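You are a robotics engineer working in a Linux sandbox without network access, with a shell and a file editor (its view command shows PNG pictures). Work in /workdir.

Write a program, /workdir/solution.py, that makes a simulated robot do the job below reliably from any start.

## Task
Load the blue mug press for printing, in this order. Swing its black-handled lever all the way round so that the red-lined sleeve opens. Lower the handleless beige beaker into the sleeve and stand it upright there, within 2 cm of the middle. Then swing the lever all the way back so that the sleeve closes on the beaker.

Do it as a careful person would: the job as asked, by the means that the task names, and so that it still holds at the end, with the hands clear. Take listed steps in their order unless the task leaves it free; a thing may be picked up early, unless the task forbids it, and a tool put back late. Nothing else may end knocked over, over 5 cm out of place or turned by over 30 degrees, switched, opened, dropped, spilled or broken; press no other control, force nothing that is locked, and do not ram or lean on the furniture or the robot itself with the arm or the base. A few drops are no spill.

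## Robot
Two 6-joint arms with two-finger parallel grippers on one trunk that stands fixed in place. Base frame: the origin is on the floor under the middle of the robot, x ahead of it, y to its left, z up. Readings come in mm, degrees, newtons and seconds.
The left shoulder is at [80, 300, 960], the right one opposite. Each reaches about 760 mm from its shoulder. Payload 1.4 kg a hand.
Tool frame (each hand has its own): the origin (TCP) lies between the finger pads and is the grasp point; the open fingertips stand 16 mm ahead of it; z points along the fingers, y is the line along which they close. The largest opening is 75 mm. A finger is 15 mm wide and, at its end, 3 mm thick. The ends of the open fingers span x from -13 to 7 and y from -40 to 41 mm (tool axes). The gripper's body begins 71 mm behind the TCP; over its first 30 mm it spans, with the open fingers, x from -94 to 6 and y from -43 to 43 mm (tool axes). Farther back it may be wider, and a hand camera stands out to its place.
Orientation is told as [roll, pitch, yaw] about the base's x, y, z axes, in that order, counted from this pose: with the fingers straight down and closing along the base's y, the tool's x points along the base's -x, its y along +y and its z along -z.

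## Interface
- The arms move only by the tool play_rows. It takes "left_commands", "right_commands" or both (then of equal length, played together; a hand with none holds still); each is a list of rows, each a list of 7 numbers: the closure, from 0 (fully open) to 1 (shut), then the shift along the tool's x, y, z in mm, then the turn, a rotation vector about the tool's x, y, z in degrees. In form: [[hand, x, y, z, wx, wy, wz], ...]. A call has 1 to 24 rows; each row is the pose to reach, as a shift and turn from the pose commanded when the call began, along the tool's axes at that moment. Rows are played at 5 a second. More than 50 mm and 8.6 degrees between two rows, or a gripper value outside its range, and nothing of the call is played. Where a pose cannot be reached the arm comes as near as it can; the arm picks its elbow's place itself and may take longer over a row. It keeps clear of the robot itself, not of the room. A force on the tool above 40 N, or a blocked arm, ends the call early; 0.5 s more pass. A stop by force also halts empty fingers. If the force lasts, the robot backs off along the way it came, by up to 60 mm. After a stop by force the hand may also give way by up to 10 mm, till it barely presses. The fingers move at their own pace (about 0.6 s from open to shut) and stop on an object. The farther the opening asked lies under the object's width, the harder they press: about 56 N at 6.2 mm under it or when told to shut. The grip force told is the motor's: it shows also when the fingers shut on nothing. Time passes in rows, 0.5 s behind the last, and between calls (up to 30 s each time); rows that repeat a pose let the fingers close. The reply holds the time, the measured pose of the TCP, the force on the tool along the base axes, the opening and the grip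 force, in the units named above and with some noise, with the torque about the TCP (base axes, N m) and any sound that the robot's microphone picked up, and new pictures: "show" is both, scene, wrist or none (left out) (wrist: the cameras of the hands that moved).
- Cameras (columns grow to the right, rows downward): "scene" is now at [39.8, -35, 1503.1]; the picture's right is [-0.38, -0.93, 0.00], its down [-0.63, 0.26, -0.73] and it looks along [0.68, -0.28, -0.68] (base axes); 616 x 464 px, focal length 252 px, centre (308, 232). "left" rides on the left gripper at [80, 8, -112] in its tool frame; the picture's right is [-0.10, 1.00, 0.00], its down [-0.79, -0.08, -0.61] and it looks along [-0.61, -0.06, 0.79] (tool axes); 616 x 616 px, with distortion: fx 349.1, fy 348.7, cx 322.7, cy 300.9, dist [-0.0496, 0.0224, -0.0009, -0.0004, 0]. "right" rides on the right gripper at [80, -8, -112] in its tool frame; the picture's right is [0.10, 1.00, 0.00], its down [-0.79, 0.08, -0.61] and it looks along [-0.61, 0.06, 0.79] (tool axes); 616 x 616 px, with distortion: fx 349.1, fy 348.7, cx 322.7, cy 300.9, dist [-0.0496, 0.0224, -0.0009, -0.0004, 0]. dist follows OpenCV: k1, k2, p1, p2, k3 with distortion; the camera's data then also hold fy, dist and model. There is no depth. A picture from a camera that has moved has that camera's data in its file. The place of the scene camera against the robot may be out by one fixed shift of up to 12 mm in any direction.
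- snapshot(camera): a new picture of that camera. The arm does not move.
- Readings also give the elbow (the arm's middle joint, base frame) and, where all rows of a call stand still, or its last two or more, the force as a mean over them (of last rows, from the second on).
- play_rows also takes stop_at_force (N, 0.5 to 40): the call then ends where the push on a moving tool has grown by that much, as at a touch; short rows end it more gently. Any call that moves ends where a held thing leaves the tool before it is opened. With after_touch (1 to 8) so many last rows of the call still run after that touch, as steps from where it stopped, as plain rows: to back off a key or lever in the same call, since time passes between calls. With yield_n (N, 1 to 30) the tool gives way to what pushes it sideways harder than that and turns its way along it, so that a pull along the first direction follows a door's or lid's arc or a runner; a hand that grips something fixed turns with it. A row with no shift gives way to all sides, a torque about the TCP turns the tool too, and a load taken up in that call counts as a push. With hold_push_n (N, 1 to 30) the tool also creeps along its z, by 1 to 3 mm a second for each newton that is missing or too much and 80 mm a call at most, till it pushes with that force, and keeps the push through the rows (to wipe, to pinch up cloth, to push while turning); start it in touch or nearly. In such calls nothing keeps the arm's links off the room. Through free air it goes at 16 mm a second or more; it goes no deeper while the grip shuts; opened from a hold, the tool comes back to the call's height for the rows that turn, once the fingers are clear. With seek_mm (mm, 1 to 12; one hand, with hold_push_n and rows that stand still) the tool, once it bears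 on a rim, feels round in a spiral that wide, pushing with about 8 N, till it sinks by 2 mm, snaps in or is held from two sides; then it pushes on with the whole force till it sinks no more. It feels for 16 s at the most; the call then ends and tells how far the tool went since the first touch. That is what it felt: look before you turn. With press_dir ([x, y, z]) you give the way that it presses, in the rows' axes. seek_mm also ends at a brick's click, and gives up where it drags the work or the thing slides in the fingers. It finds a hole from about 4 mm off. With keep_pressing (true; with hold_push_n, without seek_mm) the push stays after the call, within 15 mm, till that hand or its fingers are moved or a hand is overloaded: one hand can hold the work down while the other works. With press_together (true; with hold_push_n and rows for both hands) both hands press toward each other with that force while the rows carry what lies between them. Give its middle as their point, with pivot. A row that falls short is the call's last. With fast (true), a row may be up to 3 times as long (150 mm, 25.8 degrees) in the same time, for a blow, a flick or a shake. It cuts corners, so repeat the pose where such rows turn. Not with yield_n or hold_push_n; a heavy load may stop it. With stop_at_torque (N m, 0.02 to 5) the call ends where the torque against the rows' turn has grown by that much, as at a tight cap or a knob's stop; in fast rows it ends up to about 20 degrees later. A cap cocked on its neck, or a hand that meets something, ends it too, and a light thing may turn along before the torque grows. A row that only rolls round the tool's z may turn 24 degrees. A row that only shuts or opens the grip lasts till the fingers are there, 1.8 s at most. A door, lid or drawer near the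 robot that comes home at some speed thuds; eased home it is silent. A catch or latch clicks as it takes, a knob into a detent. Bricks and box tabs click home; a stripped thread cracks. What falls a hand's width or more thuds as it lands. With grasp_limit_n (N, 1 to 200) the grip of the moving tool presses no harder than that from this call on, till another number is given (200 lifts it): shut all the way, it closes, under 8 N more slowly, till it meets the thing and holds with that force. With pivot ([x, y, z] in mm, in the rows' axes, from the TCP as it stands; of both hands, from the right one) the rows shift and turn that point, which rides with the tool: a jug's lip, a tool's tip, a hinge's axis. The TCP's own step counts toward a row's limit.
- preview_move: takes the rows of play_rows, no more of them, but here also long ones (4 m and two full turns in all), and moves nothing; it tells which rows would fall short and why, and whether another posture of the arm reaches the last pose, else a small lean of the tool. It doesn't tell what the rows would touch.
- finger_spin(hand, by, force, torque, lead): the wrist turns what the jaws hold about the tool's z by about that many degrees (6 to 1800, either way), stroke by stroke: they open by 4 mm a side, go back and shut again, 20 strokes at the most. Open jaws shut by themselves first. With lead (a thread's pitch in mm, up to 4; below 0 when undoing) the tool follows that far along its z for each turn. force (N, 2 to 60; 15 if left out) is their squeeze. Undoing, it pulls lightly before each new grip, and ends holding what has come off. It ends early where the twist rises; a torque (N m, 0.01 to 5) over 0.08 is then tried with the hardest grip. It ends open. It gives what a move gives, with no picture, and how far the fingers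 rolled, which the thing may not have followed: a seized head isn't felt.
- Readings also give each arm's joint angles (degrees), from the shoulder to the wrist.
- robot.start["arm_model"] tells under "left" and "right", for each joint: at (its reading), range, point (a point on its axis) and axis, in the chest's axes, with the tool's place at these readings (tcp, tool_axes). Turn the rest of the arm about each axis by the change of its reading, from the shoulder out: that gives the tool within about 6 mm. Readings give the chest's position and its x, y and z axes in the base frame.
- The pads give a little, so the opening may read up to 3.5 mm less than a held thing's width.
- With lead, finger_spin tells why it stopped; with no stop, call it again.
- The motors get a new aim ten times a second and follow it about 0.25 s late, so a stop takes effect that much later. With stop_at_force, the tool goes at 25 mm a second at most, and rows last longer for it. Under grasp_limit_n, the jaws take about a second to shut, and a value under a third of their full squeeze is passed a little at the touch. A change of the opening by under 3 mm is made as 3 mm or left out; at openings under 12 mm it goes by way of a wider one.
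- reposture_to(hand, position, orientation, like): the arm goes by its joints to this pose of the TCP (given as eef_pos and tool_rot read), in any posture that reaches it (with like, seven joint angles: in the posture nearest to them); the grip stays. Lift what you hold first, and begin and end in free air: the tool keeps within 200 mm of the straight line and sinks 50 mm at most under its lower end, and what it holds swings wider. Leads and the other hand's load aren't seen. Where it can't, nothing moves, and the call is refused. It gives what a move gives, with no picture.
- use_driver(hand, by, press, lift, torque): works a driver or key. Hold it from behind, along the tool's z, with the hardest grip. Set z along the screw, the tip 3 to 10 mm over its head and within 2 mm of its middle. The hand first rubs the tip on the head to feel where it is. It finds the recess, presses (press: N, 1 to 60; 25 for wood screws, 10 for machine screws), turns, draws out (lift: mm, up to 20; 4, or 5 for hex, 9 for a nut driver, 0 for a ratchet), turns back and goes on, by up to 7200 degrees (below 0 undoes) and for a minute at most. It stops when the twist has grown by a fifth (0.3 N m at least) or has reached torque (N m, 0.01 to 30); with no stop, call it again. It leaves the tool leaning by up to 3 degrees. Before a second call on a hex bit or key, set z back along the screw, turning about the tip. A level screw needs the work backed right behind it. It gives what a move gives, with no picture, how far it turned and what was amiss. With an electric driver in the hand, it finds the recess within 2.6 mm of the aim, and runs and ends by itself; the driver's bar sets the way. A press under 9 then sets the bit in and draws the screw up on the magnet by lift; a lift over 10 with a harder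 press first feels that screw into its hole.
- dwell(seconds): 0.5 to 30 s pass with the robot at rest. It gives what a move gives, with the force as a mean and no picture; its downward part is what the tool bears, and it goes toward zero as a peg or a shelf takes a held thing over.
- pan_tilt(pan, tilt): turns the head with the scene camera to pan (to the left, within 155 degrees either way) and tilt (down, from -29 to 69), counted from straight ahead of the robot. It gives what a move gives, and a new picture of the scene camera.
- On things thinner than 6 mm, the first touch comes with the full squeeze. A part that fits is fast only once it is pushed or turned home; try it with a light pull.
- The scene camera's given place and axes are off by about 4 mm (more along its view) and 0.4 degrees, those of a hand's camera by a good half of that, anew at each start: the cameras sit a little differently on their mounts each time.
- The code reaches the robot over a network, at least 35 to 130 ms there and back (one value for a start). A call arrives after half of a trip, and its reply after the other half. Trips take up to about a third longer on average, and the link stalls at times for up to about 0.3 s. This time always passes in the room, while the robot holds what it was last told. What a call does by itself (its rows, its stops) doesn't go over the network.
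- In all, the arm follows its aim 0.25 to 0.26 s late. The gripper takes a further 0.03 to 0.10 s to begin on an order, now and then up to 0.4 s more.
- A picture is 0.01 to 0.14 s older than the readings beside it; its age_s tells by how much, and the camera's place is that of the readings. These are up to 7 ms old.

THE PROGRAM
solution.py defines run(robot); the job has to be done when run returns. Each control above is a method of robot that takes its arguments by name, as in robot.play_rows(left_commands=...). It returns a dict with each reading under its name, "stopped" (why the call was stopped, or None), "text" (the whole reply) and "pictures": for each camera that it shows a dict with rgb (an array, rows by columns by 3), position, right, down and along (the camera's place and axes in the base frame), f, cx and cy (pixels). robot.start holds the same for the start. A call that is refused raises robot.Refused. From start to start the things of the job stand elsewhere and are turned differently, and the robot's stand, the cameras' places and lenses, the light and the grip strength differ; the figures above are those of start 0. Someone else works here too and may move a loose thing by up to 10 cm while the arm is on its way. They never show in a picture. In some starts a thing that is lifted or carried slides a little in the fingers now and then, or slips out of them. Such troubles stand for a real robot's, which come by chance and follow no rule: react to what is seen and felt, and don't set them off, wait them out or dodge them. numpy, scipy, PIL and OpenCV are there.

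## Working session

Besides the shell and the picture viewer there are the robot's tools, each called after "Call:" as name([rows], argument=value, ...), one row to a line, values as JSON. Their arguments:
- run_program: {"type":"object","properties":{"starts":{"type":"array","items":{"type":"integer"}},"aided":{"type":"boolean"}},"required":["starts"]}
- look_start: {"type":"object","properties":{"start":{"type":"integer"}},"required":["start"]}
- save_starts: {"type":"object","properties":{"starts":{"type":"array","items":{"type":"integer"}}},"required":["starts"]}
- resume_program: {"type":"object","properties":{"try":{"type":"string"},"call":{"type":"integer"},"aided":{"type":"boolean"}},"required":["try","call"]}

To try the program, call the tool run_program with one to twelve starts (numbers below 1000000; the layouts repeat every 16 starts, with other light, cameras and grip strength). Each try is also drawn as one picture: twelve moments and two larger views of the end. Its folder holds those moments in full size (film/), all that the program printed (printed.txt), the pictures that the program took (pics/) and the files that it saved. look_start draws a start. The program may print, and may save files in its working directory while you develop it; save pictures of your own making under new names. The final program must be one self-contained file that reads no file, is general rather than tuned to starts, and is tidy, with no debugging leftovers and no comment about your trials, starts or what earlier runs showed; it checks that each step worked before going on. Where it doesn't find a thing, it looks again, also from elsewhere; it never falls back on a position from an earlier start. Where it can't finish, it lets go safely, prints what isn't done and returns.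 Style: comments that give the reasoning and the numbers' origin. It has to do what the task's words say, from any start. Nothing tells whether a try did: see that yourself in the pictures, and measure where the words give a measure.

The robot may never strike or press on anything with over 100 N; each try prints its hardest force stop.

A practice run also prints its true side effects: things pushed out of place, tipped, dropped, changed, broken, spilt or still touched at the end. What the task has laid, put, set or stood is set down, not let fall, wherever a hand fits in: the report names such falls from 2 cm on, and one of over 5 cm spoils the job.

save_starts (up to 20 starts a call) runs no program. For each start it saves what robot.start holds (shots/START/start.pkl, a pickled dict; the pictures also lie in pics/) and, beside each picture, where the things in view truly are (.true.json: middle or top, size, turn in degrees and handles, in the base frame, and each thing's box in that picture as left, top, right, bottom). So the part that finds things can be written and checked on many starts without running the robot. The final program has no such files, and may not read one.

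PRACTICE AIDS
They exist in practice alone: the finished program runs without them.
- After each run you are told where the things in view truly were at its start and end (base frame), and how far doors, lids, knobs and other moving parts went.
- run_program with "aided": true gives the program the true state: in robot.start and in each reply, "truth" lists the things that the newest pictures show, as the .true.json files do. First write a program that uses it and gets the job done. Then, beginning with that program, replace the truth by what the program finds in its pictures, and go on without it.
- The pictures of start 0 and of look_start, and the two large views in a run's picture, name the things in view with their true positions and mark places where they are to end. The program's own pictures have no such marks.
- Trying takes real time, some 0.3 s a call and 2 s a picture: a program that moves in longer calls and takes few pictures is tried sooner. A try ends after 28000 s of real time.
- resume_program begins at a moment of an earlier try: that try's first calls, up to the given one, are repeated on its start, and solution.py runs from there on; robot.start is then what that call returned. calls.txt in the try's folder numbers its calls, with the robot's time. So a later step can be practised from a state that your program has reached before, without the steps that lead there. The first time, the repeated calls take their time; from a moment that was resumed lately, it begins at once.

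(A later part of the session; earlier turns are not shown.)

```bash
cd /workdir; cat dev/p0_head.py dev/p1_base.py dev/p2_shapes.py
```

```text
"""Load the mug press: open its sleeve, stand the beaker in it, and close it again.

The cameras give no depth and the hands are not where the motors read them, so
every pose comes from fitting known outlines to pictures: the press is the
landmark for the hands, and lever and beaker are measured against the hand that
takes them.  The beaker is wider than the gripper opens and is carried by its wall.
"""
from collections import namedtuple
from itertools import product

import cv2
import numpy as np
from scipy.ndimage import map_coordinates
from scipy.spatial.transform import Rotation

# ---------------------------------------------------------------------------
# Poses: 4 x 4 matrices, in mm and degrees
# ---------------------------------------------------------------------------

inv = np.linalg.inv
norm = np.linalg.norm
UP = np.array([0.0, 0.0, 1.0])
FINGERS_DOWN = np.diag([-1.0, 1.0, -1.0])  # tool axes at roll = pitch = yaw = 0


def turn(rotvec):
    return cv2.Rodrigues(np.radians(np.asarray(rotvec, float)))[0]


def turn_vector(rotation):
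    return Rotation.from_matrix(rotation).as_rotvec(degrees=True)


def pose(rotation=np.eye(3), place=(0, 0, 0)):
    result = np.eye(4)
    result[:3, :3], result[:3, 3] = rotation, place
    return result


def apply(frame, points):
    return np.asarray(points, float) @ frame[:3, :3].T + frame[:3, 3]


def nudged(frame, change):
    """The frame turned about its own origin by change[:3], then shifted by change[3:]."""
    return pose(turn(change[:3]) @ frame[:3, :3], frame[:3, 3] + change[3:])


def shifted(frame, shift):
    return pose(frame[:3, :3], frame[:3, 3] + shift)


def change_between(first, second):
    """The change that nudges the first frame into the second."""
    return np.r_[turn_vector(second[:3, :3] @ first[:3, :3].T), second[:3, 3] - first[:3, 3]]


def heading(azimuth):
    return np.array([np.cos(np.radians(azimuth)), np.sin(np.radians(azimuth)), 0.0])


def azimuth_of(direction):
    return np.degrees(np.arctan2(direction[1], direction[0]))


def hand_axes(azimuth, tilt):
    """Fingers raised by tilt from straight down toward the azimuth, closing level."""
    return turn([0, 0, azimuth]) @ turn([0, -tilt, 0]) @ FINGERS_DOWN


def lean(frame):
    """Angle between the frame's z and the vertical."""
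    return np.degrees(np.arccos(np.clip(frame[2, 2], -1, 1)))


def lies(frame):
    return lean(frame) > 45


def spread(*sigmas):
    """Covariance of independent errors."""
    return np.diag(np.square(np.array(sigmas, float)))


# ---------------------------------------------------------------------------
# Shapes.  Each part is convex and given as a cloud of surface points, so that
# its outline in a picture is the hull of their projections.  The dimensions
# were measured by fitting these shapes to close pictures from many sides.
#
# The press frame, in which the whole job is planned, has its origin on the
# bench under the middle of the sleeve, x toward the press's back and z up.
# ---------------------------------------------------------------------------

CRADLE_Z = 24.0              # the sleeve's floor is the top of the base plate
SLEEVE_TOP = 112.0
PIVOT = np.array([-8.0, 64.0, 0.0])        # upright axis of lever and jaw
HANDLE_SHUT = np.array([-98.5, -22.5, 0.0])
HANDLE_RADIUS = 12.0
HANDLE_TOP = 131.0
LEVER_TRAVEL = 58.0          # clockwise, seen from above, from shut to open

BEAKER_HEIGHT = 106.0
BEAKER_RADIUS = 38.7         # at the rim: too wide for the 75 mm gripper
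BEAKER_WALL = 4.0


def rounded_box(low, high, radius):
    steps = np.radians(np.linspace(0, 90, 7))
    octant = np.array([[np.cos(a) * np.cos(b), np.sin(a) * np.cos(b), np.sin(b)]
                       for a in steps for b in steps])
    middle, half = np.add(high, low) / 2, np.subtract(high, low) / 2 - radius
    return np.vstack([middle + (2 * np.array(corner) - 1) * (half + radius * octant)
                      for corner in np.ndindex(2, 2, 2)])


def turned_part(axis, profile, arc=(0, 360)):
    """Solid of revolution about an upright axis, from (height, radius) pairs."""
    ring = np.array([heading(a) for a in range(*arc, 6)])
    return np.vstack([np.add(axis, (0, 0, z)) + r * ring for z, r in profile])


def lever_pose(opened):
    """Pose of the lever in the press frame, opened by so many degrees."""
    rotation = turn([0, 0, -opened])
    return pose(rotation, PIVOT - rotation @ PIVOT)


def floor_at(places):
    """Height of what a beaker stands on there: the press's base plate, or the bench."""
    return CRADLE_Z * ((np.abs(places[..., 1]) < 115) & (places[..., 0] > -90))


def placed(frame, parts, colours=True):
    return [(apply(frame, points), colour if colours else None) for points, colour in parts]


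# A part is (points, colour); parts whose colour is None only hide others.
SLEEVE_WALL = [(z, r) for z in (CRADLE_Z, SLEEVE_TOP) for r in (44, 54)]
PRESS = [
    (rounded_box((-85, -110, 3.3), (155, 110, CRADLE_Z), 7), "blue"),
    (rounded_box((80.5, -100, CRADLE_Z), (155.5, 100, 160), 7), "blue"),
    (np.array([[80.3, y, z] for y in (-15, 75.2) for z in (125, 150.5)]), "dark"),  # display
    (turned_part((0, 0, 0), SLEEVE_WALL, (-52, 84)), None),             # the sleeve's fixed half
    (turned_part(PIVOT, [(CRADLE_Z, 8), (118, 17), (125, 17)]), None),  # post and cam
]
# The sleeve's front half, the jaw, swings with the lever; the two halves make
# one circle when the lever is 14 degrees short of shut.
LEVER = [
    (turned_part(HANDLE_SHUT, [(49, 10), (51, 11.8), (129, 11.8), (HANDLE_TOP, 10)]), "dark"),
    (apply(lever_pose(-14), turned_part((0, 0, 0), SLEEVE_WALL, (100, 230))), None),
]
BEAKER_SKIN = turned_part((0, 0, 0), [(0, 27), (27, 35.5), (BEAKER_HEIGHT, BEAKER_RADIUS)])
BEAKER = [(BEAKER_SKIN, "beige")]
BEAKER_MIDDLE = pose(place=(0, 0, BEAKER_HEIGHT / 2))
LYING_Z = 33.0  # of that middle, when the beaker lies on its side


def hand_parts(opening):
    """Fingers, body and camera of a gripper in tool axes, as things that hide the view."""
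    blade = np.array([[6, 0, 16], [6, 3, 16], [-5, 0, 16], [-5, 3, 16], [-60, 0, -38],
                      [6, 0, -60], [6, 31, -60], [-70, 0, -60], [-70, 31, -60]], float)
    fingers = [(blade + [0, opening / 2, 0]) * [1, side, 1] for side in (-1, 1)]
    body = rounded_box((-94, -45, -100), (8, 45, -58), 1)
    return [(points, None) for points in fingers + [body]]



# What of a hand may bump into things, in tool axes: gripper with wrist, camera, and fingers.
HAND_BULK = np.vstack([np.mgrid[-94:8:5j, -45:45:5j, -200:-58:6j].reshape(3, -1).T,
                       np.mgrid[60:100:3j, -28:28:3j, -132:-92:3j].reshape(3, -1).T]
                      + [points for points, _ in hand_parts(28)[:2]])
```

```bash
cd /workdir; cat dev/p6_job.py
```

```text
# ---------------------------------------------------------------------------
# The job
# ---------------------------------------------------------------------------

STEPS = ("open the sleeve", "stand the beaker in the sleeve", "close the sleeve on it")

# Places for the beaker's foot, in the press frame.  It ends 1 mm behind the
# sleeve's middle: 5 mm clear of the fixed half, and near enough to it that the
# closing jaw doesn't tip it on the way there.
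IN_SLEEVE = np.array([1.0, 0.0, CRADLE_Z])
OVER_SLEEVE = np.array([-25.0, -8.0, SLEEVE_TOP + 8])  # the open halves are both 17 mm off
BESIDE_PRESS = np.array([-100.0, -160.0, 0.0])         # by the base plate's free front corner
ROOM_TO_LIE = np.array([-115.0, -235.0, LYING_Z])      # for its middle: 100 mm from the plate

# Where a hand's camera is aimed to see plate, sleeve and handle; each from a different side.
PRESS_VIEWS = np.array([[-25.0, 15, 70], [-25, -25, 90], [-45, 45, 80]])

LOW = 24.0   # carrying height: clear of the bench, and a beaker that slips lands standing
SAG = 14.0   # the loaded hand has to be asked this much higher
FINGERTIP = np.array([6.0, 0.0, 16.0])  # its lower corner, in tool axes
ON_HANDLE = np.array([6.0, 0.0, -8.0])  # the point of the pads that takes the handle

LEFT_WALL, RIGHT_WALL = 33.0, -33.0     # where the fingers meet, along the beaker's y

# Where the hand stops to look on its way to a pinch: shifts from it, in the beaker's frame.
FIRST_LOOK = np.array([-60.0, 0.0, 55.0])
OVER_RIM = np.array([0.0, 0.0, 26.0])

# Openings of the fingers.  On the way in, 12 to 14 mm stay free on either side.
AROUND_HANDLE = 52.0
AROUND_WALL = 28.0
EMPTY = 1.0  # they read 0 on nothing, and 2 to 3 on the wall because the pads give


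def upright(place, azimuth):
    return pose(turn([0, 0, azimuth]), place)


def at_height(place, height):
    return np.r_[place[:2], height]


def near_sleeve(place):
    """Whether a beaker there stands between the sleeve's open halves."""
    return norm(place[:2] - OVER_SLEEVE[:2]) < 90


def facing(frame, along):
    """The same round beaker, its frame spun about its axis so that x points along a direction."""
    side = np.cross(frame[:3, 2], along)
    side /= norm(side)
    return pose(np.c_[np.cross(side, frame[:3, 2]), side, frame[:3, 2]], frame[:3, 3])


def pinch(tilt, wall=RIGHT_WALL, chord=33.0):
    """Tool pose, in the beaker's frame, that takes a side wall with the fingers along x.

    The slanting inner finger lies along a chord of the wall, 33 mm from the
    axis.  It dips in as far as the chord's length allows, 21 mm at most: a
    longer chord would hold the pads away from the wall between its ends.
    """
    ahead = 11 * np.cos(np.radians(tilt))  # of the fingertip's upper corner
    dip = min(21.0, (chord - ahead) / np.tan(np.radians(tilt)))
    behind = dip * np.tan(np.radians(tilt))
    axes = hand_axes(0, tilt)
    return pose(axes, [(behind - ahead) / 2, wall, BEAKER_HEIGHT - dip] - axes @ FINGERTIP)


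def pinch_depth(hold):
    """How far under the rim the fingertips are; hold is the beaker's pose in tool axes."""
    return BEAKER_HEIGHT - apply(inv(hold), FINGERTIP)[2]


class Job:
    def __init__(self, robot):
        self.robot, self.reply = robot, robot.start
        self.press = None      # its pose in the base frame
        self.lever = 0.0       # degrees open
        self.beaker = None     # pose of its foot in the press frame
        self.slippery = False  # whether it has ever moved in the fingers
        self.to_do = STEPS
        self.left, self.right = self.arms = Arm(self, "left"), Arm(self, "right")

    # Looking ----------------------------------------------------------------

    def scenery(self, lever=True, beaker=True):
        """What a picture should show.  The beaker, and a lever yet to be measured, only hide things."""
        parts = PRESS + placed(lever_pose(self.lever), LEVER, colours=lever)
        if beaker and self.beaker is not None:
            parts += placed(self.beaker, BEAKER, colours=False)
        return parts

    def park(self, arm):
        """Beside the trunk and over the bench's height, out of the head camera's way."""
        if not arm.parked:
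            arm.travel(pose(hand_axes(10 * arm.side, 35), (320, 370 * arm.side, 1100)))
        arm.parked = True

    def head_picture(self, pan, tilt):
        self.reply = self.robot.pan_tilt(pan=pan, tilt=tilt)
        return Picture(self.reply["pictures"]["scene"])

    def survey(self):
        """Find the press with the head, looking round if it isn't straight ahead."""
        for arm in self.arms:  # the hands begin low, close to the bench's edge
            arm.glide([shifted(arm.command, (-50, 0, up)) for up in (40, 130)], rest=0)
            self.park(arm)
        for pan, tilt in ((0, 47), (15, 42), (-20, 42), (45, 40), (-50, 40)):
            picture = self.head_picture(pan, tilt)
            self.press = find_press(picture)
            if self.press is not None:
                camera = inv(self.press) @ picture.stated_pose
                self.lever = find_lever(picture, camera) or 0.0
                self.beaker = find_beaker(picture, camera, self.scenery())
                return
        raise Trouble("the mug press is not to be seen")

    def view_from_hand(self, arm, place, distance=320.0):
        """A hand picture from high over everything, with the place just under the fingers."""
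        azimuth = arm.bearing(place)
        for tilt in range(36, 80, 3):  # as steep as the arm reaches
            axes = hand_axes(azimuth, tilt)
            sight = axes @ [-0.25, 0, 0.97]  # passes 45 mm from the fingertips
            view = pose(axes, place - distance * sight - axes @ arm.mount[:3, 3])
            if arm.reaches(view):
                break
        arm.travel(arm.aim(view))
        return arm.look(self.scenery())

    def view_press(self, arm):
        """Look at the press, which also tells where this hand truly is."""
        for place in PRESS_VIEWS:
            picture = self.view_from_hand(arm, place)
            if picture.located:
                return picture
        raise Trouble(f"the {arm.name} hand's camera doesn't find the press")

    # The lever --------------------------------------------------------------

    def handle_grasp(self, arm, opened):
        """The fingers round the top of the handle, over the lever's steel arm and spring.

        They point along the robot's arm as far as they can while staying within
        35 degrees of the lever, so that it is pushed by a pad, not pulled by
        friction.  Angles past the stops lie straight on along the tangent.
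        """
        within = np.clip(opened, 0, LEVER_TRAVEL)
        handle = apply(lever_pose(within), HANDLE_SHUT)
        inward = azimuth_of(PIVOT - handle)
        axes = hand_axes(inward + np.clip(arm.bearing(handle) - inward, -35, 35), 65)
        handle += np.radians(opened - within) * np.cross(handle - PIVOT, UP)
        return pose(axes, at_height(handle, HANDLE_TOP - 14) - axes @ ON_HANDLE)

    def before_handle(self, arm):
        """65 mm back from the grasp and 15 mm over it, where the camera sees the whole handle."""
        return self.handle_grasp(arm, self.lever) @ pose(place=(-15, 0, -65))

    def lever_in_hand(self, arm):
        """The lever's angle by the place of the hand that holds it."""
        now, shut = apply(arm.tool(), ON_HANDLE) - PIVOT, HANDLE_SHUT - PIVOT
        return np.degrees(np.arctan2(np.cross(now, shut)[2], now[:2] @ shut[:2]))

    def see_lever(self, arm, picture):
        """Measure the lever's angle, near where it was if it is there; look again if need be."""
        hiding = [] if self.beaker is None else placed(self.beaker, BEAKER)
        for place in (*PRESS_VIEWS, None):
            for around, doubt in ((self.lever, 4), (LEVER_TRAVEL / 2, 25)):
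                opened = find_lever(picture, picture.camera, around, doubt, hiding)
                if opened is not None:
                    self.lever = opened
                    return
            if place is not None:
                picture = self.view_from_hand(arm, place)
        raise Trouble("the lever's handle is not to be seen")

    def face_handle(self, arm):
        """Stand before the handle with open fingers, and measure the lever from there."""
        arm.set_opening(AROUND_HANDLE)
        arm.move(self.before_handle(arm), step=25)
        self.see_lever(arm, arm.look(self.scenery(lever=False)))

    def push_lever(self, arm, goal, way):
        """Take the handle and lead it along its arc until it comes up against its stop."""
        grasp = self.handle_grasp(arm, self.lever)
        arm.move(self.before_handle(arm), grasp, step=15)
        arm.approach(grasp, (0.8, 0.8), within=4)
        # A light grip lets the round handle turn between the pads.
        if arm.grip(0, grasp_limit_n=15) > HANDLE_RADIUS:
            arc = np.linspace(self.lever, goal + 3 * way, int(abs(goal - self.lever) / 3) + 2)
            free = arm.move(*(self.handle_grasp(arm, angle) for angle in arc[1:]), step=10)
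            # The soft arm trails by 4 to 8 degrees and the jaw's spring takes about
            # 10 N, so lead on until the lever stands still under 16 N.
            for past in range(8, 25, 4) if free else ():
                before = self.lever_in_hand(arm)
                if not arm.move(self.handle_grasp(arm, goal + past * way), step=10):
                    break
                stands = way * (self.lever_in_hand(arm) - before) < 1
                if stands and past >= 12 and norm(arm.read("wrist_force")[:2]) > 16:
                    break
            # Ease off, or the hand would spring on when the fingers open.
            arm.move(self.handle_grasp(arm, self.lever_in_hand(arm) + 1.5 * way), step=10)
            self.lever = np.clip(self.lever_in_hand(arm), 0, LEVER_TRAVEL)
        arm.grip(AROUND_HANDLE)

    def swing_lever(self, goal):
        """Swing the lever to the stop at that angle, and see that it is there; the arm that did it."""
        way = 1 if goal else -1
        able = [arm for past in (24, 16, 8) for arm in self.arms
                if all(arm.reaches(self.handle_grasp(arm, angle))
                       for angle in (0, LEVER_TRAVEL / 2, LEVER_TRAVEL, goal + past * way))]
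        if not able:
            raise Trouble("neither arm reaches the lever")
        arm = able[0]
        self.see_lever(arm, self.view_press(arm))
        self.face_handle(arm)
        for _ in range(4):
            before = self.lever
            self.push_lever(arm, goal, way)
            self.face_handle(arm)
            # The pictures are good to a degree or two; where they say a little
            # more, a second push that moves nothing shows that it is the stop.
            short = way * (goal - self.lever)
            if short < 1.5 or (short < 3.5 and abs(self.lever - before) < 1):
                return arm
        raise Trouble(f"the lever stays {short:.0f} degrees short of its stop")

    # Finding the beaker and planning its way --------------------------------

    def search_by_head(self):
        ahead = azimuth_of(self.press[:3, 3])
        for pan, tilt in ((ahead - 12, 47), (ahead - 28, 52), (ahead + 15, 45)):
            picture = self.head_picture(round(pan), tilt)
            yield find_beaker(picture, inv(self.press) @ picture.stated_pose, self.scenery())

    def search_by_hand(self):
        for arm, y in ((self.right, -200), (self.left, -130), (self.left, 200)):
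            self.view_press(arm)
            picture = self.view_from_hand(arm, np.array([-60.0, y, 50]), 360)
            self.park(arm)
            yield find_beaker(picture, picture.camera, self.scenery(), tipped=True)

    def locate_beaker(self, closely):
        """Find the beaker afresh.  Only the hands' close pictures tell well whether it lies."""
        self.beaker = None
        for arm in self.arms:
            self.park(arm)
        searches = [self.search_by_head(), self.search_by_hand()]
        for search in reversed(searches) if closely else searches:
            for self.beaker in search:
                if self.beaker is not None:
                    return
        raise Trouble("the beaker is not to be seen")

    def see_beaker(self, arm, doubt, picture=None):
        """Correct the beaker's pose by a hand picture; False if it isn't where it was thought."""
        picture = picture or arm.look(self.scenery())
        fit = fit_beaker(picture, picture.camera, self.beaker, doubt, self.scenery(beaker=False))
        if fit:  # what is measured well is its pose against the hand
            self.beaker = arm.tool() @ arm.mount @ inv(picture.camera) @ fit.pose
        return fit is not None

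    def stance(self, arm, place):
        """The upright beaker at a place, its x turned the way that this arm's fingers point there."""
        if near_sleeve(place):  # the fingers stand in its gap, and the camera clears the lever
            return upright(place, np.clip(arm.bearing(place), -10, 10))
        return upright(place, arm.bearing(place) - 13)  # a hand at the right wall reaches farthest so

    def route(self, goal):
        """The legs of a carry, one by one: places for the beaker's foot, and the mm a row to go there.

        It travels low, drawn out to the bench's free front first.  Only at the
        press is it raised, in one short sweep over the sleeve and down into it.
        A beaker that has already moved in the fingers isn't trusted to that
        height: it comes in through the sleeve's open side and is lowered there.
        """
        place = self.beaker[:3, 3]
        yield [place + (LOW + SAG) * UP], 8  # here the arm takes up the load
        if goal is BESIDE_PRESS or place[1] < BESIDE_PRESS[1] - 20:
            yield [np.array([min(place[0], -60), place[1], LOW]), at_height(BESIDE_PRESS, LOW)], 15
            place = BESIDE_PRESS
        if goal is BESIDE_PRESS:
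            return
        away = at_height(place - OVER_SLEEVE, 0)
        # Seen from OVER_SLEEVE, the gap between the open halves lies from 225 to 265 degrees.
        gate = OVER_SLEEVE + min(100, norm(away)) * heading(np.clip(azimuth_of(away) % 360, 225, 265))
        inside = at_height(0.7 * OVER_SLEEVE, CRADLE_Z + 18)
        if norm(away) < 40:  # it stands in the sleeve already
            pass
        elif place[1] > 20:  # the open lever is in between
            yield [at_height(point, HANDLE_TOP + LOW) for point in (place, OVER_SLEEVE)] + [inside], 28
        elif self.slippery:
            yield [at_height(point, CRADLE_Z + LOW + 4) for point in (place, gate, OVER_SLEEVE)], 20
        else:
            yield [at_height(place, 75), gate, OVER_SLEEVE, inside], 28
        yield [IN_SLEEVE + 14 * UP], 8

    def hand_for(self, arm, place, hold, most=16, elbow=25):
        """Tool pose for the held beaker at a place, leaned back as far as the reach asks, or None."""
        for back in range(0, most + 1, 2):
            hand = self.stance(arm, place) @ pose(turn([0, -back, 0])) @ inv(hold)
            if arm.reaches(shifted(hand, SAG * UP), elbow):
                return hand
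        return None

    def plan(self):
        """Arm, goal and hand tilt for the next carry; the steeper the hand, the deeper its pinch.

        What no arm brings to the sleeve with a good pinch is first stood beside the press.
        """
        start = self.beaker[:3, 3]
        choices = [(IN_SLEEVE, range(48, 63, 2)), (IN_SLEEVE, range(64, 75, 2))]
        if norm(start - BESIDE_PRESS) > 30 and start[1] < 20:
            choices.insert(1, (BESIDE_PRESS, range(48, 75, 2)))
        for goal, tilts in choices:
            # (place, lean allowed, least bend of the elbow): the beaker is taken and
            # put down upright, with a well bent arm; on the way it may lean.
            needs = [(goal + 14 * UP, 0, 46), (start, 0, 42)]
            needs += [(place, 10, 25) for places, _ in self.route(goal) for place in places]
            for tilt in tilts:
                for arm in (self.right, self.left):
                    if all(self.hand_for(arm, place, inv(pinch(tilt)), most, elbow) is not None
                           for place, most, elbow in needs):
                        return arm, goal, tilt
        raise Trouble("neither arm reaches the beaker")

    # Handling the beaker ----------------------------------------------------

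    def shut_on_wall(self, arm, along, grasp):
        """Bring the open fingers down astride the wall and shut them; their opening then, or 0."""
        def hand():
            return facing(self.beaker, along) @ grasp

        arm.approach(shifted(hand(), UP), (0.5, 0.6, 0.7, 0.8, 0.8, 0.8))
        if not self.see_beaker(arm, spread(1.5, 1.5, 4, 4, 3)):
            return 0.0
        if norm(hand()[:3, 3] - arm.tool()[:3, 3]) > (AROUND_WALL - BEAKER_WALL) / 2:
            return 0.0  # the wall isn't between the fingers
        arm.approach(hand(), (0.8, 0.8))
        return arm.grip(0, grasp_limit_n=200)

    def take_beaker(self, arm, along, tilt, wall=RIGHT_WALL):
        """Pinch the beaker's wall, looking on the way because it may have been moved."""
        shallow, deep = pinch(tilt, wall, chord=21), pinch(tilt, wall)

        def near(offset):
            return facing(self.beaker, along) @ shifted(shallow, offset)

        arm.set_opening(AROUND_WALL)
        arm.travel(arm.aim(near(FIRST_LOOK)))
        if not self.see_beaker(arm, spread(1.5, 1.5, 8, 8, 5)):
            return False
        arm.move(near(OVER_RIM), step=20)
        if not self.see_beaker(arm, spread(1.5, 1.5, 4, 4, 3)):
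            return False
        arm.approach(near(OVER_RIM), (0.8, 0.8), within=6)
        # A first, shallow pinch turns the beaker until its wall lies flat between
        # the pads.  Fingers that stay wider apart than the wall is thick are
        # wedged on it and would creep; they lie flat a little farther round.
        width = self.shut_on_wall(arm, along, shallow)
        for farther in () if near_sleeve(self.beaker[:3, 3]) or lies(self.beaker) else (27, 15):
            turned = turn([0, 0, farther]) @ along
            if width >= BEAKER_WALL + 2 and arm.reaches(facing(self.beaker, turned) @ deep, elbow=34):
                along = turned
                arm.grip(AROUND_WALL)
                arm.approach(near(0), (1,))
                width = self.shut_on_wall(arm, along, shallow)
        arm.grip(AROUND_WALL)
        if self.see_beaker(arm, spread(1.5, 1.5, 6, 6, 3)):
            arm.loaded = self.shut_on_wall(arm, along, deep) > EMPTY
        return arm.loaded

    def still_holds(self, arm, hold):
        """Whether the fingers still feel the wall; if so, see how the beaker now sits in them."""
        self.beaker = arm.tool() @ hold
        if arm.read("grip_width") <= EMPTY:
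            self.slippery = True
            return False
        picture = arm.look(self.scenery())
        if not self.see_beaker(arm, spread(3, 3, 3, 3, 3), picture):
            self.see_beaker(arm, spread(10, 10, 8, 8, 8), picture)
        # Taking up the weight changes the pinch's depth by 3 mm at most; more is a slide.
        self.slippery |= pinch_depth(hold) - pinch_depth(inv(arm.tool()) @ self.beaker) > 3.5
        return True

    def below(self):
        """The beaker upright on the bench or the base plate, straight under where it is."""
        foot = self.beaker[:3, 3]
        return upright(at_height(foot, floor_at(foot)), azimuth_of(self.beaker[:3, 0]))

    def set_down(self, arm, target):
        """Lower the beaker in small steps, steering it to the target, until it no longer sinks.

        The force reading is mostly friction, so the touch is told by the hand's height.
        """
        hold = inv(arm.tool()) @ self.beaker
        heights = [self.beaker[2, 3] - target[2, 3]]
        for _ in range(30):
            above = heights[-1]
            steer = 0.5 * change_between(arm.tool(), target @ inv(hold)) * (above > 5)
            arm.shift(np.r_[np.clip(steer[:3], -1, 1), np.clip(steer[3:5], -4, 4), -3 if above < 20 else -6])
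            self.beaker = arm.tool() @ hold
            heights.append(self.beaker[2, 3] - target[2, 3])
            if arm.read("grip_width") <= EMPTY:
                return False
            if len(heights) > 3 and heights[-4] - heights[-1] < 2 and above < 14:
                return True
        return False

    def carry(self, arm, goal):
        """Bring the beaker to the goal and set it down.  False if it has to be taken anew."""
        self.beaker = facing(self.beaker, arm.tool()[:3, 2])
        for places, step in self.route(goal):
            hold = inv(arm.tool()) @ self.beaker
            hands = [self.hand_for(arm, place, hold) for place in places]
            # What has slid to the last 9 mm of the fingers is taken afresh before it goes to the press.
            entering = near_sleeve(places[-1]) and not near_sleeve(self.beaker[:3, 3])
            if any(hand is None for hand in hands) or (entering and self.slippery and pinch_depth(hold) < 9):
                self.set_down(arm, self.below())
                return False
            arm.follow(*hands, step=step)
            if not self.still_holds(arm, hold):
                return False
        return self.set_down(arm, self.stance(arm, goal))

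    def let_go(self, arm):
        """Open the fingers a little and draw them out of the beaker, as straight as the arm reaches."""
        arm.grip(22)
        out = self.beaker[:3, 2] if self.beaker is not None and lies(self.beaker) else UP
        back = -heading(azimuth_of(arm.command[:3, 2]))
        for drawn in (0, 15, 30, 45):
            free = shifted(arm.command, 28 * out + drawn * back)  # 7 mm more than the deepest pinch
            if arm.solve(free)[1]:
                break
        arm.glide([free, shifted(free, (30 if out is UP else 110) * UP + 35 * back)], step=10)

    def beaker_stands(self, arm):
        """Whether the beaker is seen upright in the sleeve, well within the 2 cm asked."""
        for place in PRESS_VIEWS:
            self.beaker = pose(place=IN_SLEEVE)
            picture = self.view_from_hand(arm, place)
            if picture.located and self.see_beaker(arm, spread(2, 2, 5, 5, 2), picture):
                return norm(self.beaker[:2, 3]) < 14 and lean(self.beaker) < 8
        return False

    def load_beaker(self):
        """Take and carry the beaker; anew whenever it was moved, slipped or had to be put down."""
        for attempt in range(12):
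            self.locate_beaker(closely=self.slippery or attempt >= 4)
            if lies(self.beaker):
                righting = self.plan_righting()
                self.stand_up(*righting) if righting else self.swing_round()
                continue
            arm, goal, tilt = self.plan()
            if not arm.measured:
                self.view_press(arm)
            along = self.stance(arm, self.beaker[:3, 3])[:3, 0]
            put_down = self.take_beaker(arm, along, tilt) and self.carry(arm, goal)
            self.let_go(arm)
            if put_down and goal is IN_SLEEVE and self.beaker_stands(arm):
                self.park(arm)
                return
        raise Trouble("the beaker doesn't come to stand in the sleeve")

    # A beaker that has fallen over ------------------------------------------

    def has_room(self, hand):
        """Whether a hand there keeps 10 mm off bench and press, and over what may stand behind."""
        points = apply(hand, HAND_BULK)
        lever = np.vstack([cloud for cloud, _ in placed(lever_pose(self.lever), LEVER)])
        for cloud in [lever] + [cloud for cloud, _ in PRESS]:
            if np.all((points > cloud.min(0) - 10) & (points < cloud.max(0) + 10), axis=1).any():
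                return False
        behind = points[:, 0] > apply(self.beaker, BEAKER_SKIN)[:, 0].max() + 10
        return np.all(points[:, 2] > np.where(behind, BEAKER_HEIGHT, 10))

    def may_go(self, arm, hands):
        return all(map(self.has_room, hands)) and all(arm.reaches(hand, 30) for hand in hands)

    def righting(self, arm, beaker):
        """Poses that turn a lying beaker upright beside the press, its lowest point kept low."""
        middle = beaker @ BEAKER_MIDDLE
        change = change_between(middle, self.stance(arm, BESIDE_PRESS) @ BEAKER_MIDDLE)
        way = [nudged(middle, share * change) @ inv(BEAKER_MIDDLE) for share in np.linspace(0, 1, 7)]
        return [shifted(place, (LOW - apply(place, BEAKER_SKIN)[:, 2].min()) * UP) for place in way]

    def plan_righting(self):
        """Arm, direction, tilt and wall of a pinch from which the lying beaker is stood up, or None.

        The same pinch may be set anywhere round the rim; the middle of a range
        of places that work leaves something to spare.
        """
        def works(arm, along, tilt, wall):
            beaker, grasp = facing(self.beaker, along), pinch(tilt, wall)
            hands = [beaker @ shifted(grasp, offset) for offset in (0, OVER_RIM, FIRST_LOOK)]
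            hands += [shifted(hands[-1], 80 * UP)] + [place @ grasp for place in self.righting(arm, beaker)]
            return self.may_go(arm, hands)

        alongs = [turn(spin * self.beaker[:3, 2]) @ -UP for spin in range(-80, 81, 8)]
        for tilt, arm, wall in product((52, 60, 68, 42), self.arms, (RIGHT_WALL, LEFT_WALL)):
            good = [along for along in alongs if works(arm, along, tilt, wall)]
            if len(good) >= 2:
                return arm, good[len(good) // 2], tilt, wall
        return None

    def stand_up(self, arm, along, tilt, wall):
        """Take the lying beaker by its wall and stand it beside the press."""
        self.view_press(arm)
        first = facing(self.beaker, along) @ shifted(pinch(tilt, wall), FIRST_LOOK)
        arm.travel(arm.aim(shifted(first, 80 * UP)))  # the wrist turns far, so well over the bench
        if self.take_beaker(arm, along, tilt, wall):
            self.beaker = facing(self.beaker, along)
            hold = inv(arm.tool()) @ self.beaker
            arm.follow(*(place @ inv(hold) for place in self.righting(arm, self.beaker)), step=12)
            if self.still_holds(arm, hold):
                self.set_down(arm, self.below())
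        self.let_go(arm)

    def foot_grasps(self, tilt, swing):
        """Tool poses: over, before and on the lying beaker's foot, along a swing, and off it again.

        The pads cover its last 19 mm, where it is 9 mm narrower than they open.
        """
        grasp = pose(hand_axes(azimuth_of(self.beaker[:3, 2]), tilt), apply(self.beaker, (0, 0, 4)))
        middle = self.beaker @ BEAKER_MIDDLE
        change = np.r_[0, 0, swing, ROOM_TO_LIE - middle[:3, 3]]
        swung = [nudged(middle, share * change) @ inv(middle) @ grasp for share in (0, 0.3, 0.65, 1)]
        before, after = (hand @ pose(place=(8, 0, -45)) for hand in (grasp, swung[-1]))
        return [shifted(before, 90 * UP), before, *swung, after, shifted(after, 90 * UP)]

    def swing_round(self):
        """Turn a beaker whose opening faces away from both arms, by its narrow foot."""
        azimuth = azimuth_of(self.beaker[:3, 2])
        swings = sorted((goal - azimuth for goal in (115, -100, 100, -85)), key=lambda swing: abs(swing) // 45)
        for swing, tilt, arm in product(swings + [-0.7 * azimuth], (32, 45, 20, 10), self.arms):
            if self.may_go(arm, self.foot_grasps(tilt, swing)):
                break
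        else:
            raise Trouble("the beaker has fallen over where no hand reaches it")
        arm.set_opening(75)
        self.view_press(arm)
        over, before, *_ = self.foot_grasps(tilt, swing)
        arm.travel(arm.aim(over))
        arm.move(before, step=20)
        if self.see_beaker(arm, spread(3, 2, 4, 6, 6)):
            over, _, grasp, *swung, after, risen = self.foot_grasps(tilt, swing)
            arm.approach(grasp, (0.6, 0.7, 0.8, 0.8, 0.8))
            if arm.grip(0, grasp_limit_n=20) > 50:  # a harder squeeze would shoot the tapered foot out
                arm.follow(*(shifted(hand, 6 * UP) for hand in swung), step=12)
            arm.grip(75)
        arm.glide([arm.command @ pose(place=(8, 0, -45)), shifted(arm.command @ pose(place=(8, 0, -45)), 90 * UP)], step=15)

    # The whole --------------------------------------------------------------

    def work(self):
        """The three steps; once more if the closed sleeve doesn't hold the beaker as asked."""
        self.survey()
        for _ in range(2):
            self.to_do = STEPS
            self.swing_lever(LEVER_TRAVEL)
            self.to_do = STEPS[1:]
            self.load_beaker()
            self.to_do = STEPS[2:]
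            arm = self.swing_lever(0.0)
            if self.beaker_stands(arm):
                return
        self.to_do = STEPS[1:]
        raise Trouble("the beaker isn't seen upright in the closed sleeve")

    def withdraw(self):
        """Put down or let go of what a hand still holds, and take both hands away."""
        for arm in self.arms:
            if arm.loaded:
                self.set_down(arm, self.below())
            if arm.closure == 1:
                self.let_go(arm)
            self.park(arm)


def run(robot):
    job = Job(robot)
    try:
        job.work()
        off = norm(job.beaker[:2, 3])
        print(f"Done: the beaker stands in the closed sleeve, {off:.0f} mm from its middle.")
    except (Trouble, robot.Refused) as trouble:
        print(f"Not done: {', '.join(job.to_do)} ({trouble}).")
    try:
        job.withdraw()
    except robot.Refused as refusal:
        print(f"Not done: take the hands away ({refusal}).")
```

```bash
cd /workdir; cat dev/p3_fit.py dev/p4_find.py
```

```text
# ---------------------------------------------------------------------------
# Fitting outlines to pictures
# ---------------------------------------------------------------------------

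class Picture:
    """One camera picture with its lens, and colour maps in which each kind of part is high."""

    def __init__(self, data):
        self.data = data
        self.stated_pose = pose(
            Rotation.from_matrix(np.c_[data["right"], data["down"], data["along"]]).as_matrix(),
            data["position"])
        self.rgb = cv2.GaussianBlur(data["rgb"].astype(np.float32), (0, 0), 0.7)
        self.size = np.array(self.rgb.shape[1::-1])
        self.cover = []  # clouds, in camera axes, of what stands in the way
        red, green, blue = np.moveaxis(cv2.GaussianBlur(self.rgb, (0, 0), 0.7) + 4, 2, 0)
        # Logs of colour ratios hardly change with shade, and a colour cast only
        # offsets them.  The weight 0.42 makes wood, wall and white china alike,
        # and leaves the beaker about 0.08 above them all.
        self.warmth = np.log(green / blue)
        self.pink = np.log(red / green) - 0.42 * self.warmth
        self.usual_pink = np.median(self.pink)
        # Within a tenth of the camera's ceiling the red is cut off, so that the
        # beaker's rim and lit side may be pinker than they look.
        glare = np.clip((red / np.percentile(red, 99.8) - 0.9) / 0.05, 0, 1)
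        self.glare = cv2.dilate(glare, np.ones((3, 3)))
        brightest = self.rgb.max(axis=2)
        self.blue = np.clip((self.rgb[..., 2] - self.rgb[..., 0]) / (brightest + 20), -0.2, 0.4)
        # The maps are scaled so that a good edge is a step of about 1.  Seen at a
        # glancing angle the blue paint turns grey, but stays darker than the room.
        self.maps = {
            "blue": self.blue - 0.7 * np.log(self.rgb[..., 0] + 40),
            "dark": -1.4 * np.log(brightest + 20),
        }
        self.brightness = brightest

    def learn_beige(self, pixels):
        """Make the map for the beaker from its colour, in this light, at these pixels."""
        warmth, bright = (np.median(look_up(image, pixels)) for image in (self.warmth, self.brightness))
        clear = look_up(self.glare, pixels) < 0.5
        if clear.sum() >= 4:
            pink = np.median(look_up(self.pink, pixels[clear]))
        else:  # all of it glares, so go by the room's shaded parts
            pink = np.median(self.pink[self.glare < 0.5]) + 0.08
        pinker = np.maximum(self.pink - pink, (self.pink - pink) * (1 - self.glare))
        warmer = (self.warmth - warmth) * (1 + 0.4 * self.glare)  # in the glare it is all there is to go by
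        unlike = np.sqrt(np.square(pinker / 0.065) + np.square(warmer / 0.22)
                         + np.square(np.maximum(0.5 - self.brightness / bright, 0) / 0.15))
        self.maps["beige"] = 1 - np.clip(unlike, 0.2, 1.2)

    def project(self, points):
        data = self.data
        x, y = np.moveaxis(points[..., :2] / np.maximum(points[..., 2:], 10), -1, 0)
        if "dist" in data:
            k1, k2, p1, p2 = data["dist"][:4]
            r2 = np.minimum(x * x + y * y, 3.0)  # the lens model only holds inside the picture
            gain = 1 + k1 * r2 + k2 * r2 * r2
            x, y = (x * gain + 2 * p1 * x * y + p2 * (r2 + 2 * x * x),
                    y * gain + p1 * (r2 + 2 * y * y) + 2 * p2 * x * y)
        return np.stack([data["f"] * x + data["cx"], data.get("fy", data["f"]) * y + data["cy"]], -1)

    def ray(self, pixel):
        """Direction of a pixel in camera axes, without the lens's slight distortion."""
        return np.r_[(np.subtract(pixel, (self.data["cx"], self.data["cy"]))) / self.data["f"], 1]


def look_up(image, pixels):
    return map_coordinates(image, [pixels[..., 1], pixels[..., 0]], order=1, mode="nearest")


def hull_of(points):
    """Corners of a cloud's outline (camera axes), counter-clockwise in x, y."""
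    flat = points[:, :2] / np.maximum(points[:, 2:], 10)
    order = cv2.convexHull((1000 * flat).astype(np.float32), returnPoints=False).ravel()
    return points[order], flat[order]


def outward(tangents):
    return np.stack([tangents[:, 1], -tangents[:, 0]], 1) / (norm(tangents, axis=1)[:, None] + 1e-12)


class Outline:
    """Evenly spaced points on the visible outline of some parts, seen from a camera pose."""

    def __init__(self, picture, camera, parts, lit, count=170):
        clouds = placed(inv(camera), parts) + [(points, None) for points in picture.cover]
        clouds = [(points, colour) for points, colour in clouds if points[:, 2].mean() > 20]
        hulls = [hull_of(points) for points, _ in clouds]
        sides = [np.roll(flat, -1, 0) - flat for _, flat in hulls]
        focal = picture.data["f"]
        total = sum(norm(side, axis=1).sum() for side, cloud in zip(sides, clouds) if cloud[1])
        spacing = np.clip(total / count, 2 / focal, 10 / focal)
        found = [(np.zeros((0, 3)), np.zeros((0, 3)), np.zeros(0, "U8"))]
        for index, (_, colour) in enumerate(clouds):
            if colour is None:
                continue
            corners = hulls[index][0]
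            way = np.r_[0, np.cumsum(norm(sides[index], axis=1))]
            at = np.arange(spacing / 2, min(way[-1], 12), spacing)
            side = np.searchsorted(way, at) - 1
            along = np.roll(corners, -1, 0)[side] - corners[side]
            points = corners[side] + along * ((at - way[side]) / np.diff(way)[side])[:, None]
            flat = points[:, :2] / np.maximum(points[:, 2:], 10)
            free = points[:, 2] > 20
            for other, (cloud, other_colour) in enumerate(clouds):
                # Hidden by what stands in front, and invisible against its own
                # colour.  A blue part can't hide the dark parts that it carries.
                if other == index or other_colour == "blue" != colour:
                    continue
                outside = ((flat[:, None] - hulls[other][1]) * outward(sides[other])).sum(2).max(1)
                in_front = norm(cloud.mean(0)) < norm(points, axis=1)
                free &= (outside * focal > 3) | ~(in_front | (other_colour == colour))
            found.append((points[free], along[free], np.full(free.sum(), colour)))
        points, along, colours = (np.concatenate(column) for column in zip(*found))
        pixels = picture.project(points)
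        inside = np.all((pixels > 3) & (pixels < picture.size - 4), axis=1) & lit(apply(camera, points))
        points, along = points[inside], along[inside]
        self.picture, self.colours, self.pixels = picture, colours[inside], pixels[inside]
        self.normals = outward(picture.project(points + along / norm(along, axis=1)[:, None]) - self.pixels)
        self.points = apply(camera, points)

    def pixels_from(self, camera):
        return self.picture.project(apply(inv(camera), self.points))

    def profiles(self, image, offsets, which=slice(None)):
        """The image across the outline, outward, averaged over 5 pixels along it."""
        normals = self.normals[which][:, None]
        across = self.pixels[which][:, None] + normals * offsets[:, None]
        along = normals[..., ::-1] * [1, -1]
        return sum(look_up(image, across + k * along) for k in (-1.7, 0, 1.7)) / 3

    def edges(self, reach):
        """How far outward the true edge lies from each point (NaN where there is none)."""
        offsets = np.arange(-reach - 2, reach + 2.01, 0.5)
        step = np.zeros((len(self.pixels), len(offsets) - 6))
        for colour in set(self.colours):
            which = self.colours == colour
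            profile = self.profiles(self.picture.maps[colour], offsets, which)
            step[which] = profile[:, :-6] - profile[:, 6:]  # the drop over 3 pixels
        offsets = offsets[3:-3]
        # The maps say which edge is the right one, but they are not linear in
        # the light; the steepest change of plain colour there says where it is.
        best = (np.minimum(step, 0.5) * (1 - 0.3 * np.abs(offsets) / reach) + 0.1 * step).argmax(1)
        rows = np.arange(len(best))
        fine = np.arange(-reach - 1, reach + 1.01, 0.5)
        colour = np.stack([self.profiles(self.picture.rgb[..., c], fine) for c in range(3)], -1)
        slope = colour[:, 2:] - colour[:, :-2]
        slope = norm(slope - 0.6 * slope.mean(2, keepdims=True), axis=2)  # shading counts less
        peak = np.where(np.abs(offsets - offsets[best][:, None]) <= 1.5, slope, 0).argmax(1)
        peak = np.clip(peak, 1, len(offsets) - 2)
        before, top, after = (slope[rows, peak + k] for k in (-1, 0, 1))
        between = 0.25 * (after - before) / np.maximum(2 * top - before - after, 1e-3)
        good = (step[rows, best] > 0.25) & (top >= before) & (top >= after)
        return np.where(good, offsets[peak] + between, np.nan)


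def slopes_of(function, x):
    """The function's value at x and its derivatives, on a last axis."""
    value = function(x)
    return value, np.stack([(function(x + 0.01 * unit) - value) / 0.01 for unit in np.eye(len(x))], -1)


class Fit:
    """Numbers x that bring the outline of some parts onto the edges of a picture.

    camera_at(x) is the camera's pose in the parts' frame; mean and covariance
    are what is known of x beforehand; lit(points) tells which have light enough.
    Afterwards `seen` counts the outline points that should be visible, `agree`
    those that lie on an edge, and `information` is the picture's share of the
    inverse covariance of x.
    """

    def __init__(self, picture, parts, camera_at, mean, covariance, lit=lambda points: True):
        self.picture, self.parts, self.camera_at, self.lit = picture, parts, camera_at, lit
        self.mean, self.covariance = np.asarray(mean, float), covariance
        tries = [self.refine(x) for x in self.candidates()]
        self.agree, self.seen, self.x, self.information = max(tries, key=lambda t: t[0] - 0.3 * t[1])
        self.share = self.agree / max(self.seen, 1)

    def candidates(self):
        """Starting points: the best of many draws from the prior, on blurred maps."""
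        outline = Outline(self.picture, self.camera_at(self.mean), self.parts, self.lit, 90)
        if len(outline.pixels) < 8:
            return [self.mean]
        _, slopes = slopes_of(lambda x: outline.pixels_from(self.camera_at(x)), self.mean)
        root = np.linalg.cholesky(self.covariance)
        doubt = np.sqrt(np.mean(np.square(slopes @ root).sum(2)))  # in pixels
        if doubt < 2:
            return [self.mean]
        width = np.clip(doubt / 6, 1.5, 4)
        maps = {c: cv2.GaussianBlur(self.picture.maps[c], (0, 0), width) for c in set(outline.colours)}

        def score(draws):
            pixels = outline.pixels + np.einsum("pij,dj->dpi", slopes @ root, draws)
            total = -0.1 * np.square(draws).sum(1)
            for colour, image in maps.items():
                which = outline.colours == colour
                across = width * outline.normals[which]
                drop = look_up(image, pixels[:, which] - across) - look_up(image, pixels[:, which] + across)
                total += np.clip(drop, -0.2, 0.7).sum(1)
            return total

        random = np.random.default_rng(0)
        draws = 1.3 * random.standard_normal((3000, len(self.mean)))
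        for scatter in (0.4, 0.2):
            best = draws[np.argsort(-score(draws))[:20]]
            draws = np.repeat(best, 50, 0) + scatter * random.standard_normal((1000, len(self.mean)))
        return [self.mean + root @ draw for draw in draws[np.argsort(-score(draws))[:3]]] + [self.mean]

    def refine(self, x):
        prior = inv(self.covariance)
        for reach in (10, 7, 4, 3, 2, 2):
            reach = min(reach, 5) if "dist" not in self.picture.data else reach
            outline = Outline(self.picture, self.camera_at(x), self.parts, self.lit)
            offsets = outline.edges(reach) if len(outline.pixels) else np.zeros(0)
            found = ~np.isnan(offsets)

            def miss(x):
                moved = outline.pixels_from(self.camera_at(x)) - outline.pixels
                return ((moved * outline.normals).sum(1) - offsets)[found]

            for _ in range(3):
                error, slopes = slopes_of(miss, x)
                # Wrong edges lose their weight; neighbours err alike, so each
                # counts as good to 1.5 pixels although they scatter by 0.3.
                weight = 1 / (1 + np.square(error / (0.35 * reach))) / 1.5 ** 2
                information = slopes.T @ (weight[:, None] * slopes)
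                x = x - np.linalg.solve(information + prior,
                                        slopes.T @ (weight * error) + prior @ (x - self.mean))
        return int((np.abs(miss(x)) < 1.2).sum()), len(offsets), x, information


# ---------------------------------------------------------------------------
# Finding the press, its lever and the beaker
# ---------------------------------------------------------------------------

def find_press(picture):
    """Pose of the press in the base frame from a head picture, or None."""
    mask = cv2.morphologyEx((picture.blue > 0.2).astype(np.uint8), cv2.MORPH_CLOSE, np.ones((5, 5)))
    _, _, stats, middles = cv2.connectedComponentsWithStats(mask)
    camera = picture.stated_pose
    fits = []
    for blob in np.argsort(-stats[1:, cv2.CC_STAT_AREA])[:3] + 1:
        ray = camera[:3, :3] @ picture.ray(middles[blob])
        if stats[blob, cv2.CC_STAT_AREA] < 500 or ray[2] > -0.2:
            continue
        for yaw in (0, -25, 25):
            # First guess: the blue's middle lies 50 mm over a bench of the usual
            # 900 mm.  The press's size in the picture then gives the real height.
            middle = camera[:3, 3] + ray * (950 - camera[2, 3]) / ray[2]
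            guess = pose(turn([0, 0, yaw]), middle - 50 * heading(yaw) - [0, 0, 50])
            sight = ray / norm(ray)
            doubt = spread(0.3, 0.3, 8, 12, 12, 12)
            doubt[3:, 3:] += 50 ** 2 * np.outer(sight, sight)
            fit = Fit(picture, PRESS + LEVER[1:], lambda x: inv(nudged(guess, x)) @ camera,
                      np.zeros(6), doubt)
            if fit.agree >= 50 and fit.share > 0.6:
                fits.append((fit.agree - 0.3 * fit.seen, nudged(guess, fit.x)))
    return max(fits, key=lambda f: f[0])[1] if fits else None


def find_lever(picture, camera, around=LEVER_TRAVEL / 2, doubt=25.0, hiding=()):
    """How many degrees the lever stands open, or None if its handle isn't seen."""
    def camera_at(x):
        return inv(lever_pose(x[0])) @ camera

    fits = []
    for start in np.arange(around - 1.4 * doubt, around + 1.4 * doubt + 0.1, min(doubt, 7)):
        parts = LEVER + placed(inv(lever_pose(start)), PRESS[3:] + list(hiding), colours=False)
        fits.append(Fit(picture, parts, camera_at, [start], spread(3)))
    fit = max(fits, key=lambda f: f.agree - 0.3 * f.seen)
    return fit.x[0] if fit.agree >= 12 and fit.share > 0.55 else None


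# Spots within and just outside the beaker's outline: mm to the side, away from the
# camera and up, from the bench under its middle.  Lying, it may point any way.
STANDING_SPOTS = (
    [(s * r, 0, z) for s in (-1, 0, 1) for z, r in ((15, 20), (45, 27), (75, 28), (100, 28))]
    + [(0, 24, 106), (0, -16, 4)],
    [(s * r, 0, z) for s in (-1, 1) for z, r in ((10, 43), (45, 49), (75, 50), (100, 51))]
    + [(0, 56, 106), (0, -46, 0)])
LYING_SPOTS = [turned_part((0, 0, 0), [(LYING_Z, r)])[::5] for r in (24, 72)]


def beaker_candidates(picture, camera, spots):
    """Places where a pinkish beaker would fit the picture, the likeliest first."""
    x, y = np.mgrid[-320:200:6.0, -560:560:6.0]
    feet = np.stack([x.ravel(), y.ravel(), 0 * x.ravel()], 1)
    feet[:, 2] = floor_at(feet)
    feet = feet[(feet[:, 2] == 0) | (feet[:, 0] < 45)]  # not where the press's housing stands
    ahead = (feet - camera[:3, 3]) * [1, 1, 0]
    ahead /= norm(ahead, axis=1)[:, None]
    side = np.cross(ahead, UP)

    inner, outer = (picture.project(apply(inv(camera), np.stack(
        [feet + s * side + a * ahead + z * UP for s, a, z in ring], 1))) for ring in spots)
    lit = np.where(picture.brightness > 0.25 * np.percentile(picture.brightness, 80), picture.pink, -1)
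    within, around = look_up(lit, inner), look_up(lit, outer)
    level = np.median(within, axis=1)[:, None]
    # Pinker than its surroundings, even within, and neither the red of the
    # machines nor the orange of the floor (0.25 or more over the picture's middle).
    score = (np.clip(level - around, -0.03, 0.06).mean(1)
             - np.minimum(np.abs(within - level), 0.1).mean(1))
    score[(level[:, 0] > picture.usual_pink + 0.2) | (level[:, 0] < picture.usual_pink - 0.05)] = -1
    score[~np.all((inner > 0) & (inner < picture.size), axis=(1, 2))] = -1
    places = []
    while len(places) < 4 and score.max() > 0.015:
        places.append(feet[score.argmax()])
        score[norm(feet - places[-1], axis=1) < 50] = -1
    return places


def fit_beaker(picture, camera, guess, doubt, hiding=()):
    """The fit of the beaker near a guess, with its pose, or None if it isn't there.

    The five numbers fitted are its lean about its own x and y, and the shift of its rim.
    """
    rim = pose(place=(0, 0, BEAKER_HEIGHT))

    def beaker_at(x):
        return guess @ rim @ pose(turn([*x[:2], 0]), x[2:]) @ inv(rim)

    def lit(points):  # lying, it has its underside in its own shadow
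        return (apply(guess, points)[:, 2] > 16) | (not lies(guess))

    # The colour is taken where the guess has the beaker's wall and nothing hides it.
    wall = apply(inv(camera) @ guess, turned_part((0, 0, 0), [(z, 20) for z in range(25, 100, 10)])[::5])
    for cloud in picture.cover + [points for points, _ in placed(inv(camera), hiding)]:
        if 20 < cloud[:, 2].mean() and norm(cloud.mean(0)) < norm(wall.mean(0)) + 15 and len(wall):
            flat = hull_of(cloud)[1]
            offsets = (wall[:, :2] / np.maximum(wall[:, 2:], 10))[:, None] - flat
            clear = (offsets * outward(np.roll(flat, -1, 0) - flat)).sum(2).max(1) > 0
            wall = wall[clear] if clear.sum() >= 8 else wall
    pixels = picture.project(wall)
    pixels = pixels[np.all((pixels > 0) & (pixels < picture.size), axis=1) & (wall[:, 2] > 20)]
    if len(pixels) < 8:
        return None
    picture.learn_beige(pixels)
    fit = Fit(picture, BEAKER + placed(inv(guess), hiding, colours=False),
              lambda x: inv(beaker_at(x)) @ camera, np.zeros(5), doubt, lit)
    fit.pose = beaker_at(fit.x)
    fit.pinker = np.percentile(look_up(picture.pink, pixels), 75) - picture.usual_pink
    return fit if fit.agree >= 20 and fit.share > 0.55 else None


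def find_beaker(picture, camera, press, tipped=False):
    """Pose of the beaker on the bench, on the press's plate or in its sleeve, or None.

    With tipped, it is also looked for lying on its side.
    """
    feet = beaker_candidates(picture, camera, STANDING_SPOTS) + [(0, 0, CRADLE_Z), (-20, 0, CRADLE_Z)]
    guesses = [(pose(place=foot), spread(0.3, 0.3, 6, 6, 2)) for foot in feet]
    for place in beaker_candidates(picture, camera, LYING_SPOTS)[:2] if tipped else ():
        # Its opening may point any way, and near the base plate it may rest on that.
        poses = [(azimuth, 88, LYING_Z) for azimuth in range(0, 360, 30)]
        poses += [(azimuth, 66, 47) for azimuth in range(0, 150, 30) if norm(place) < 210]
        for azimuth, leaning, height in poses:
            middle = pose(turn([0, 0, azimuth]) @ turn([0, leaning, 0]), place + height * UP)
            guesses.append((middle @ inv(BEAKER_MIDDLE), spread(8, 4, 4, 11, 9)))
    fits = [fit_beaker(picture, camera, guess, doubt, press) for guess, doubt in guesses]
    fits = [fit for fit in fits if fit and fit.pinker > 0.03]  # the white mug has much the same outline
    return max(fits, key=lambda f: f.share).pose if fits else None
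```

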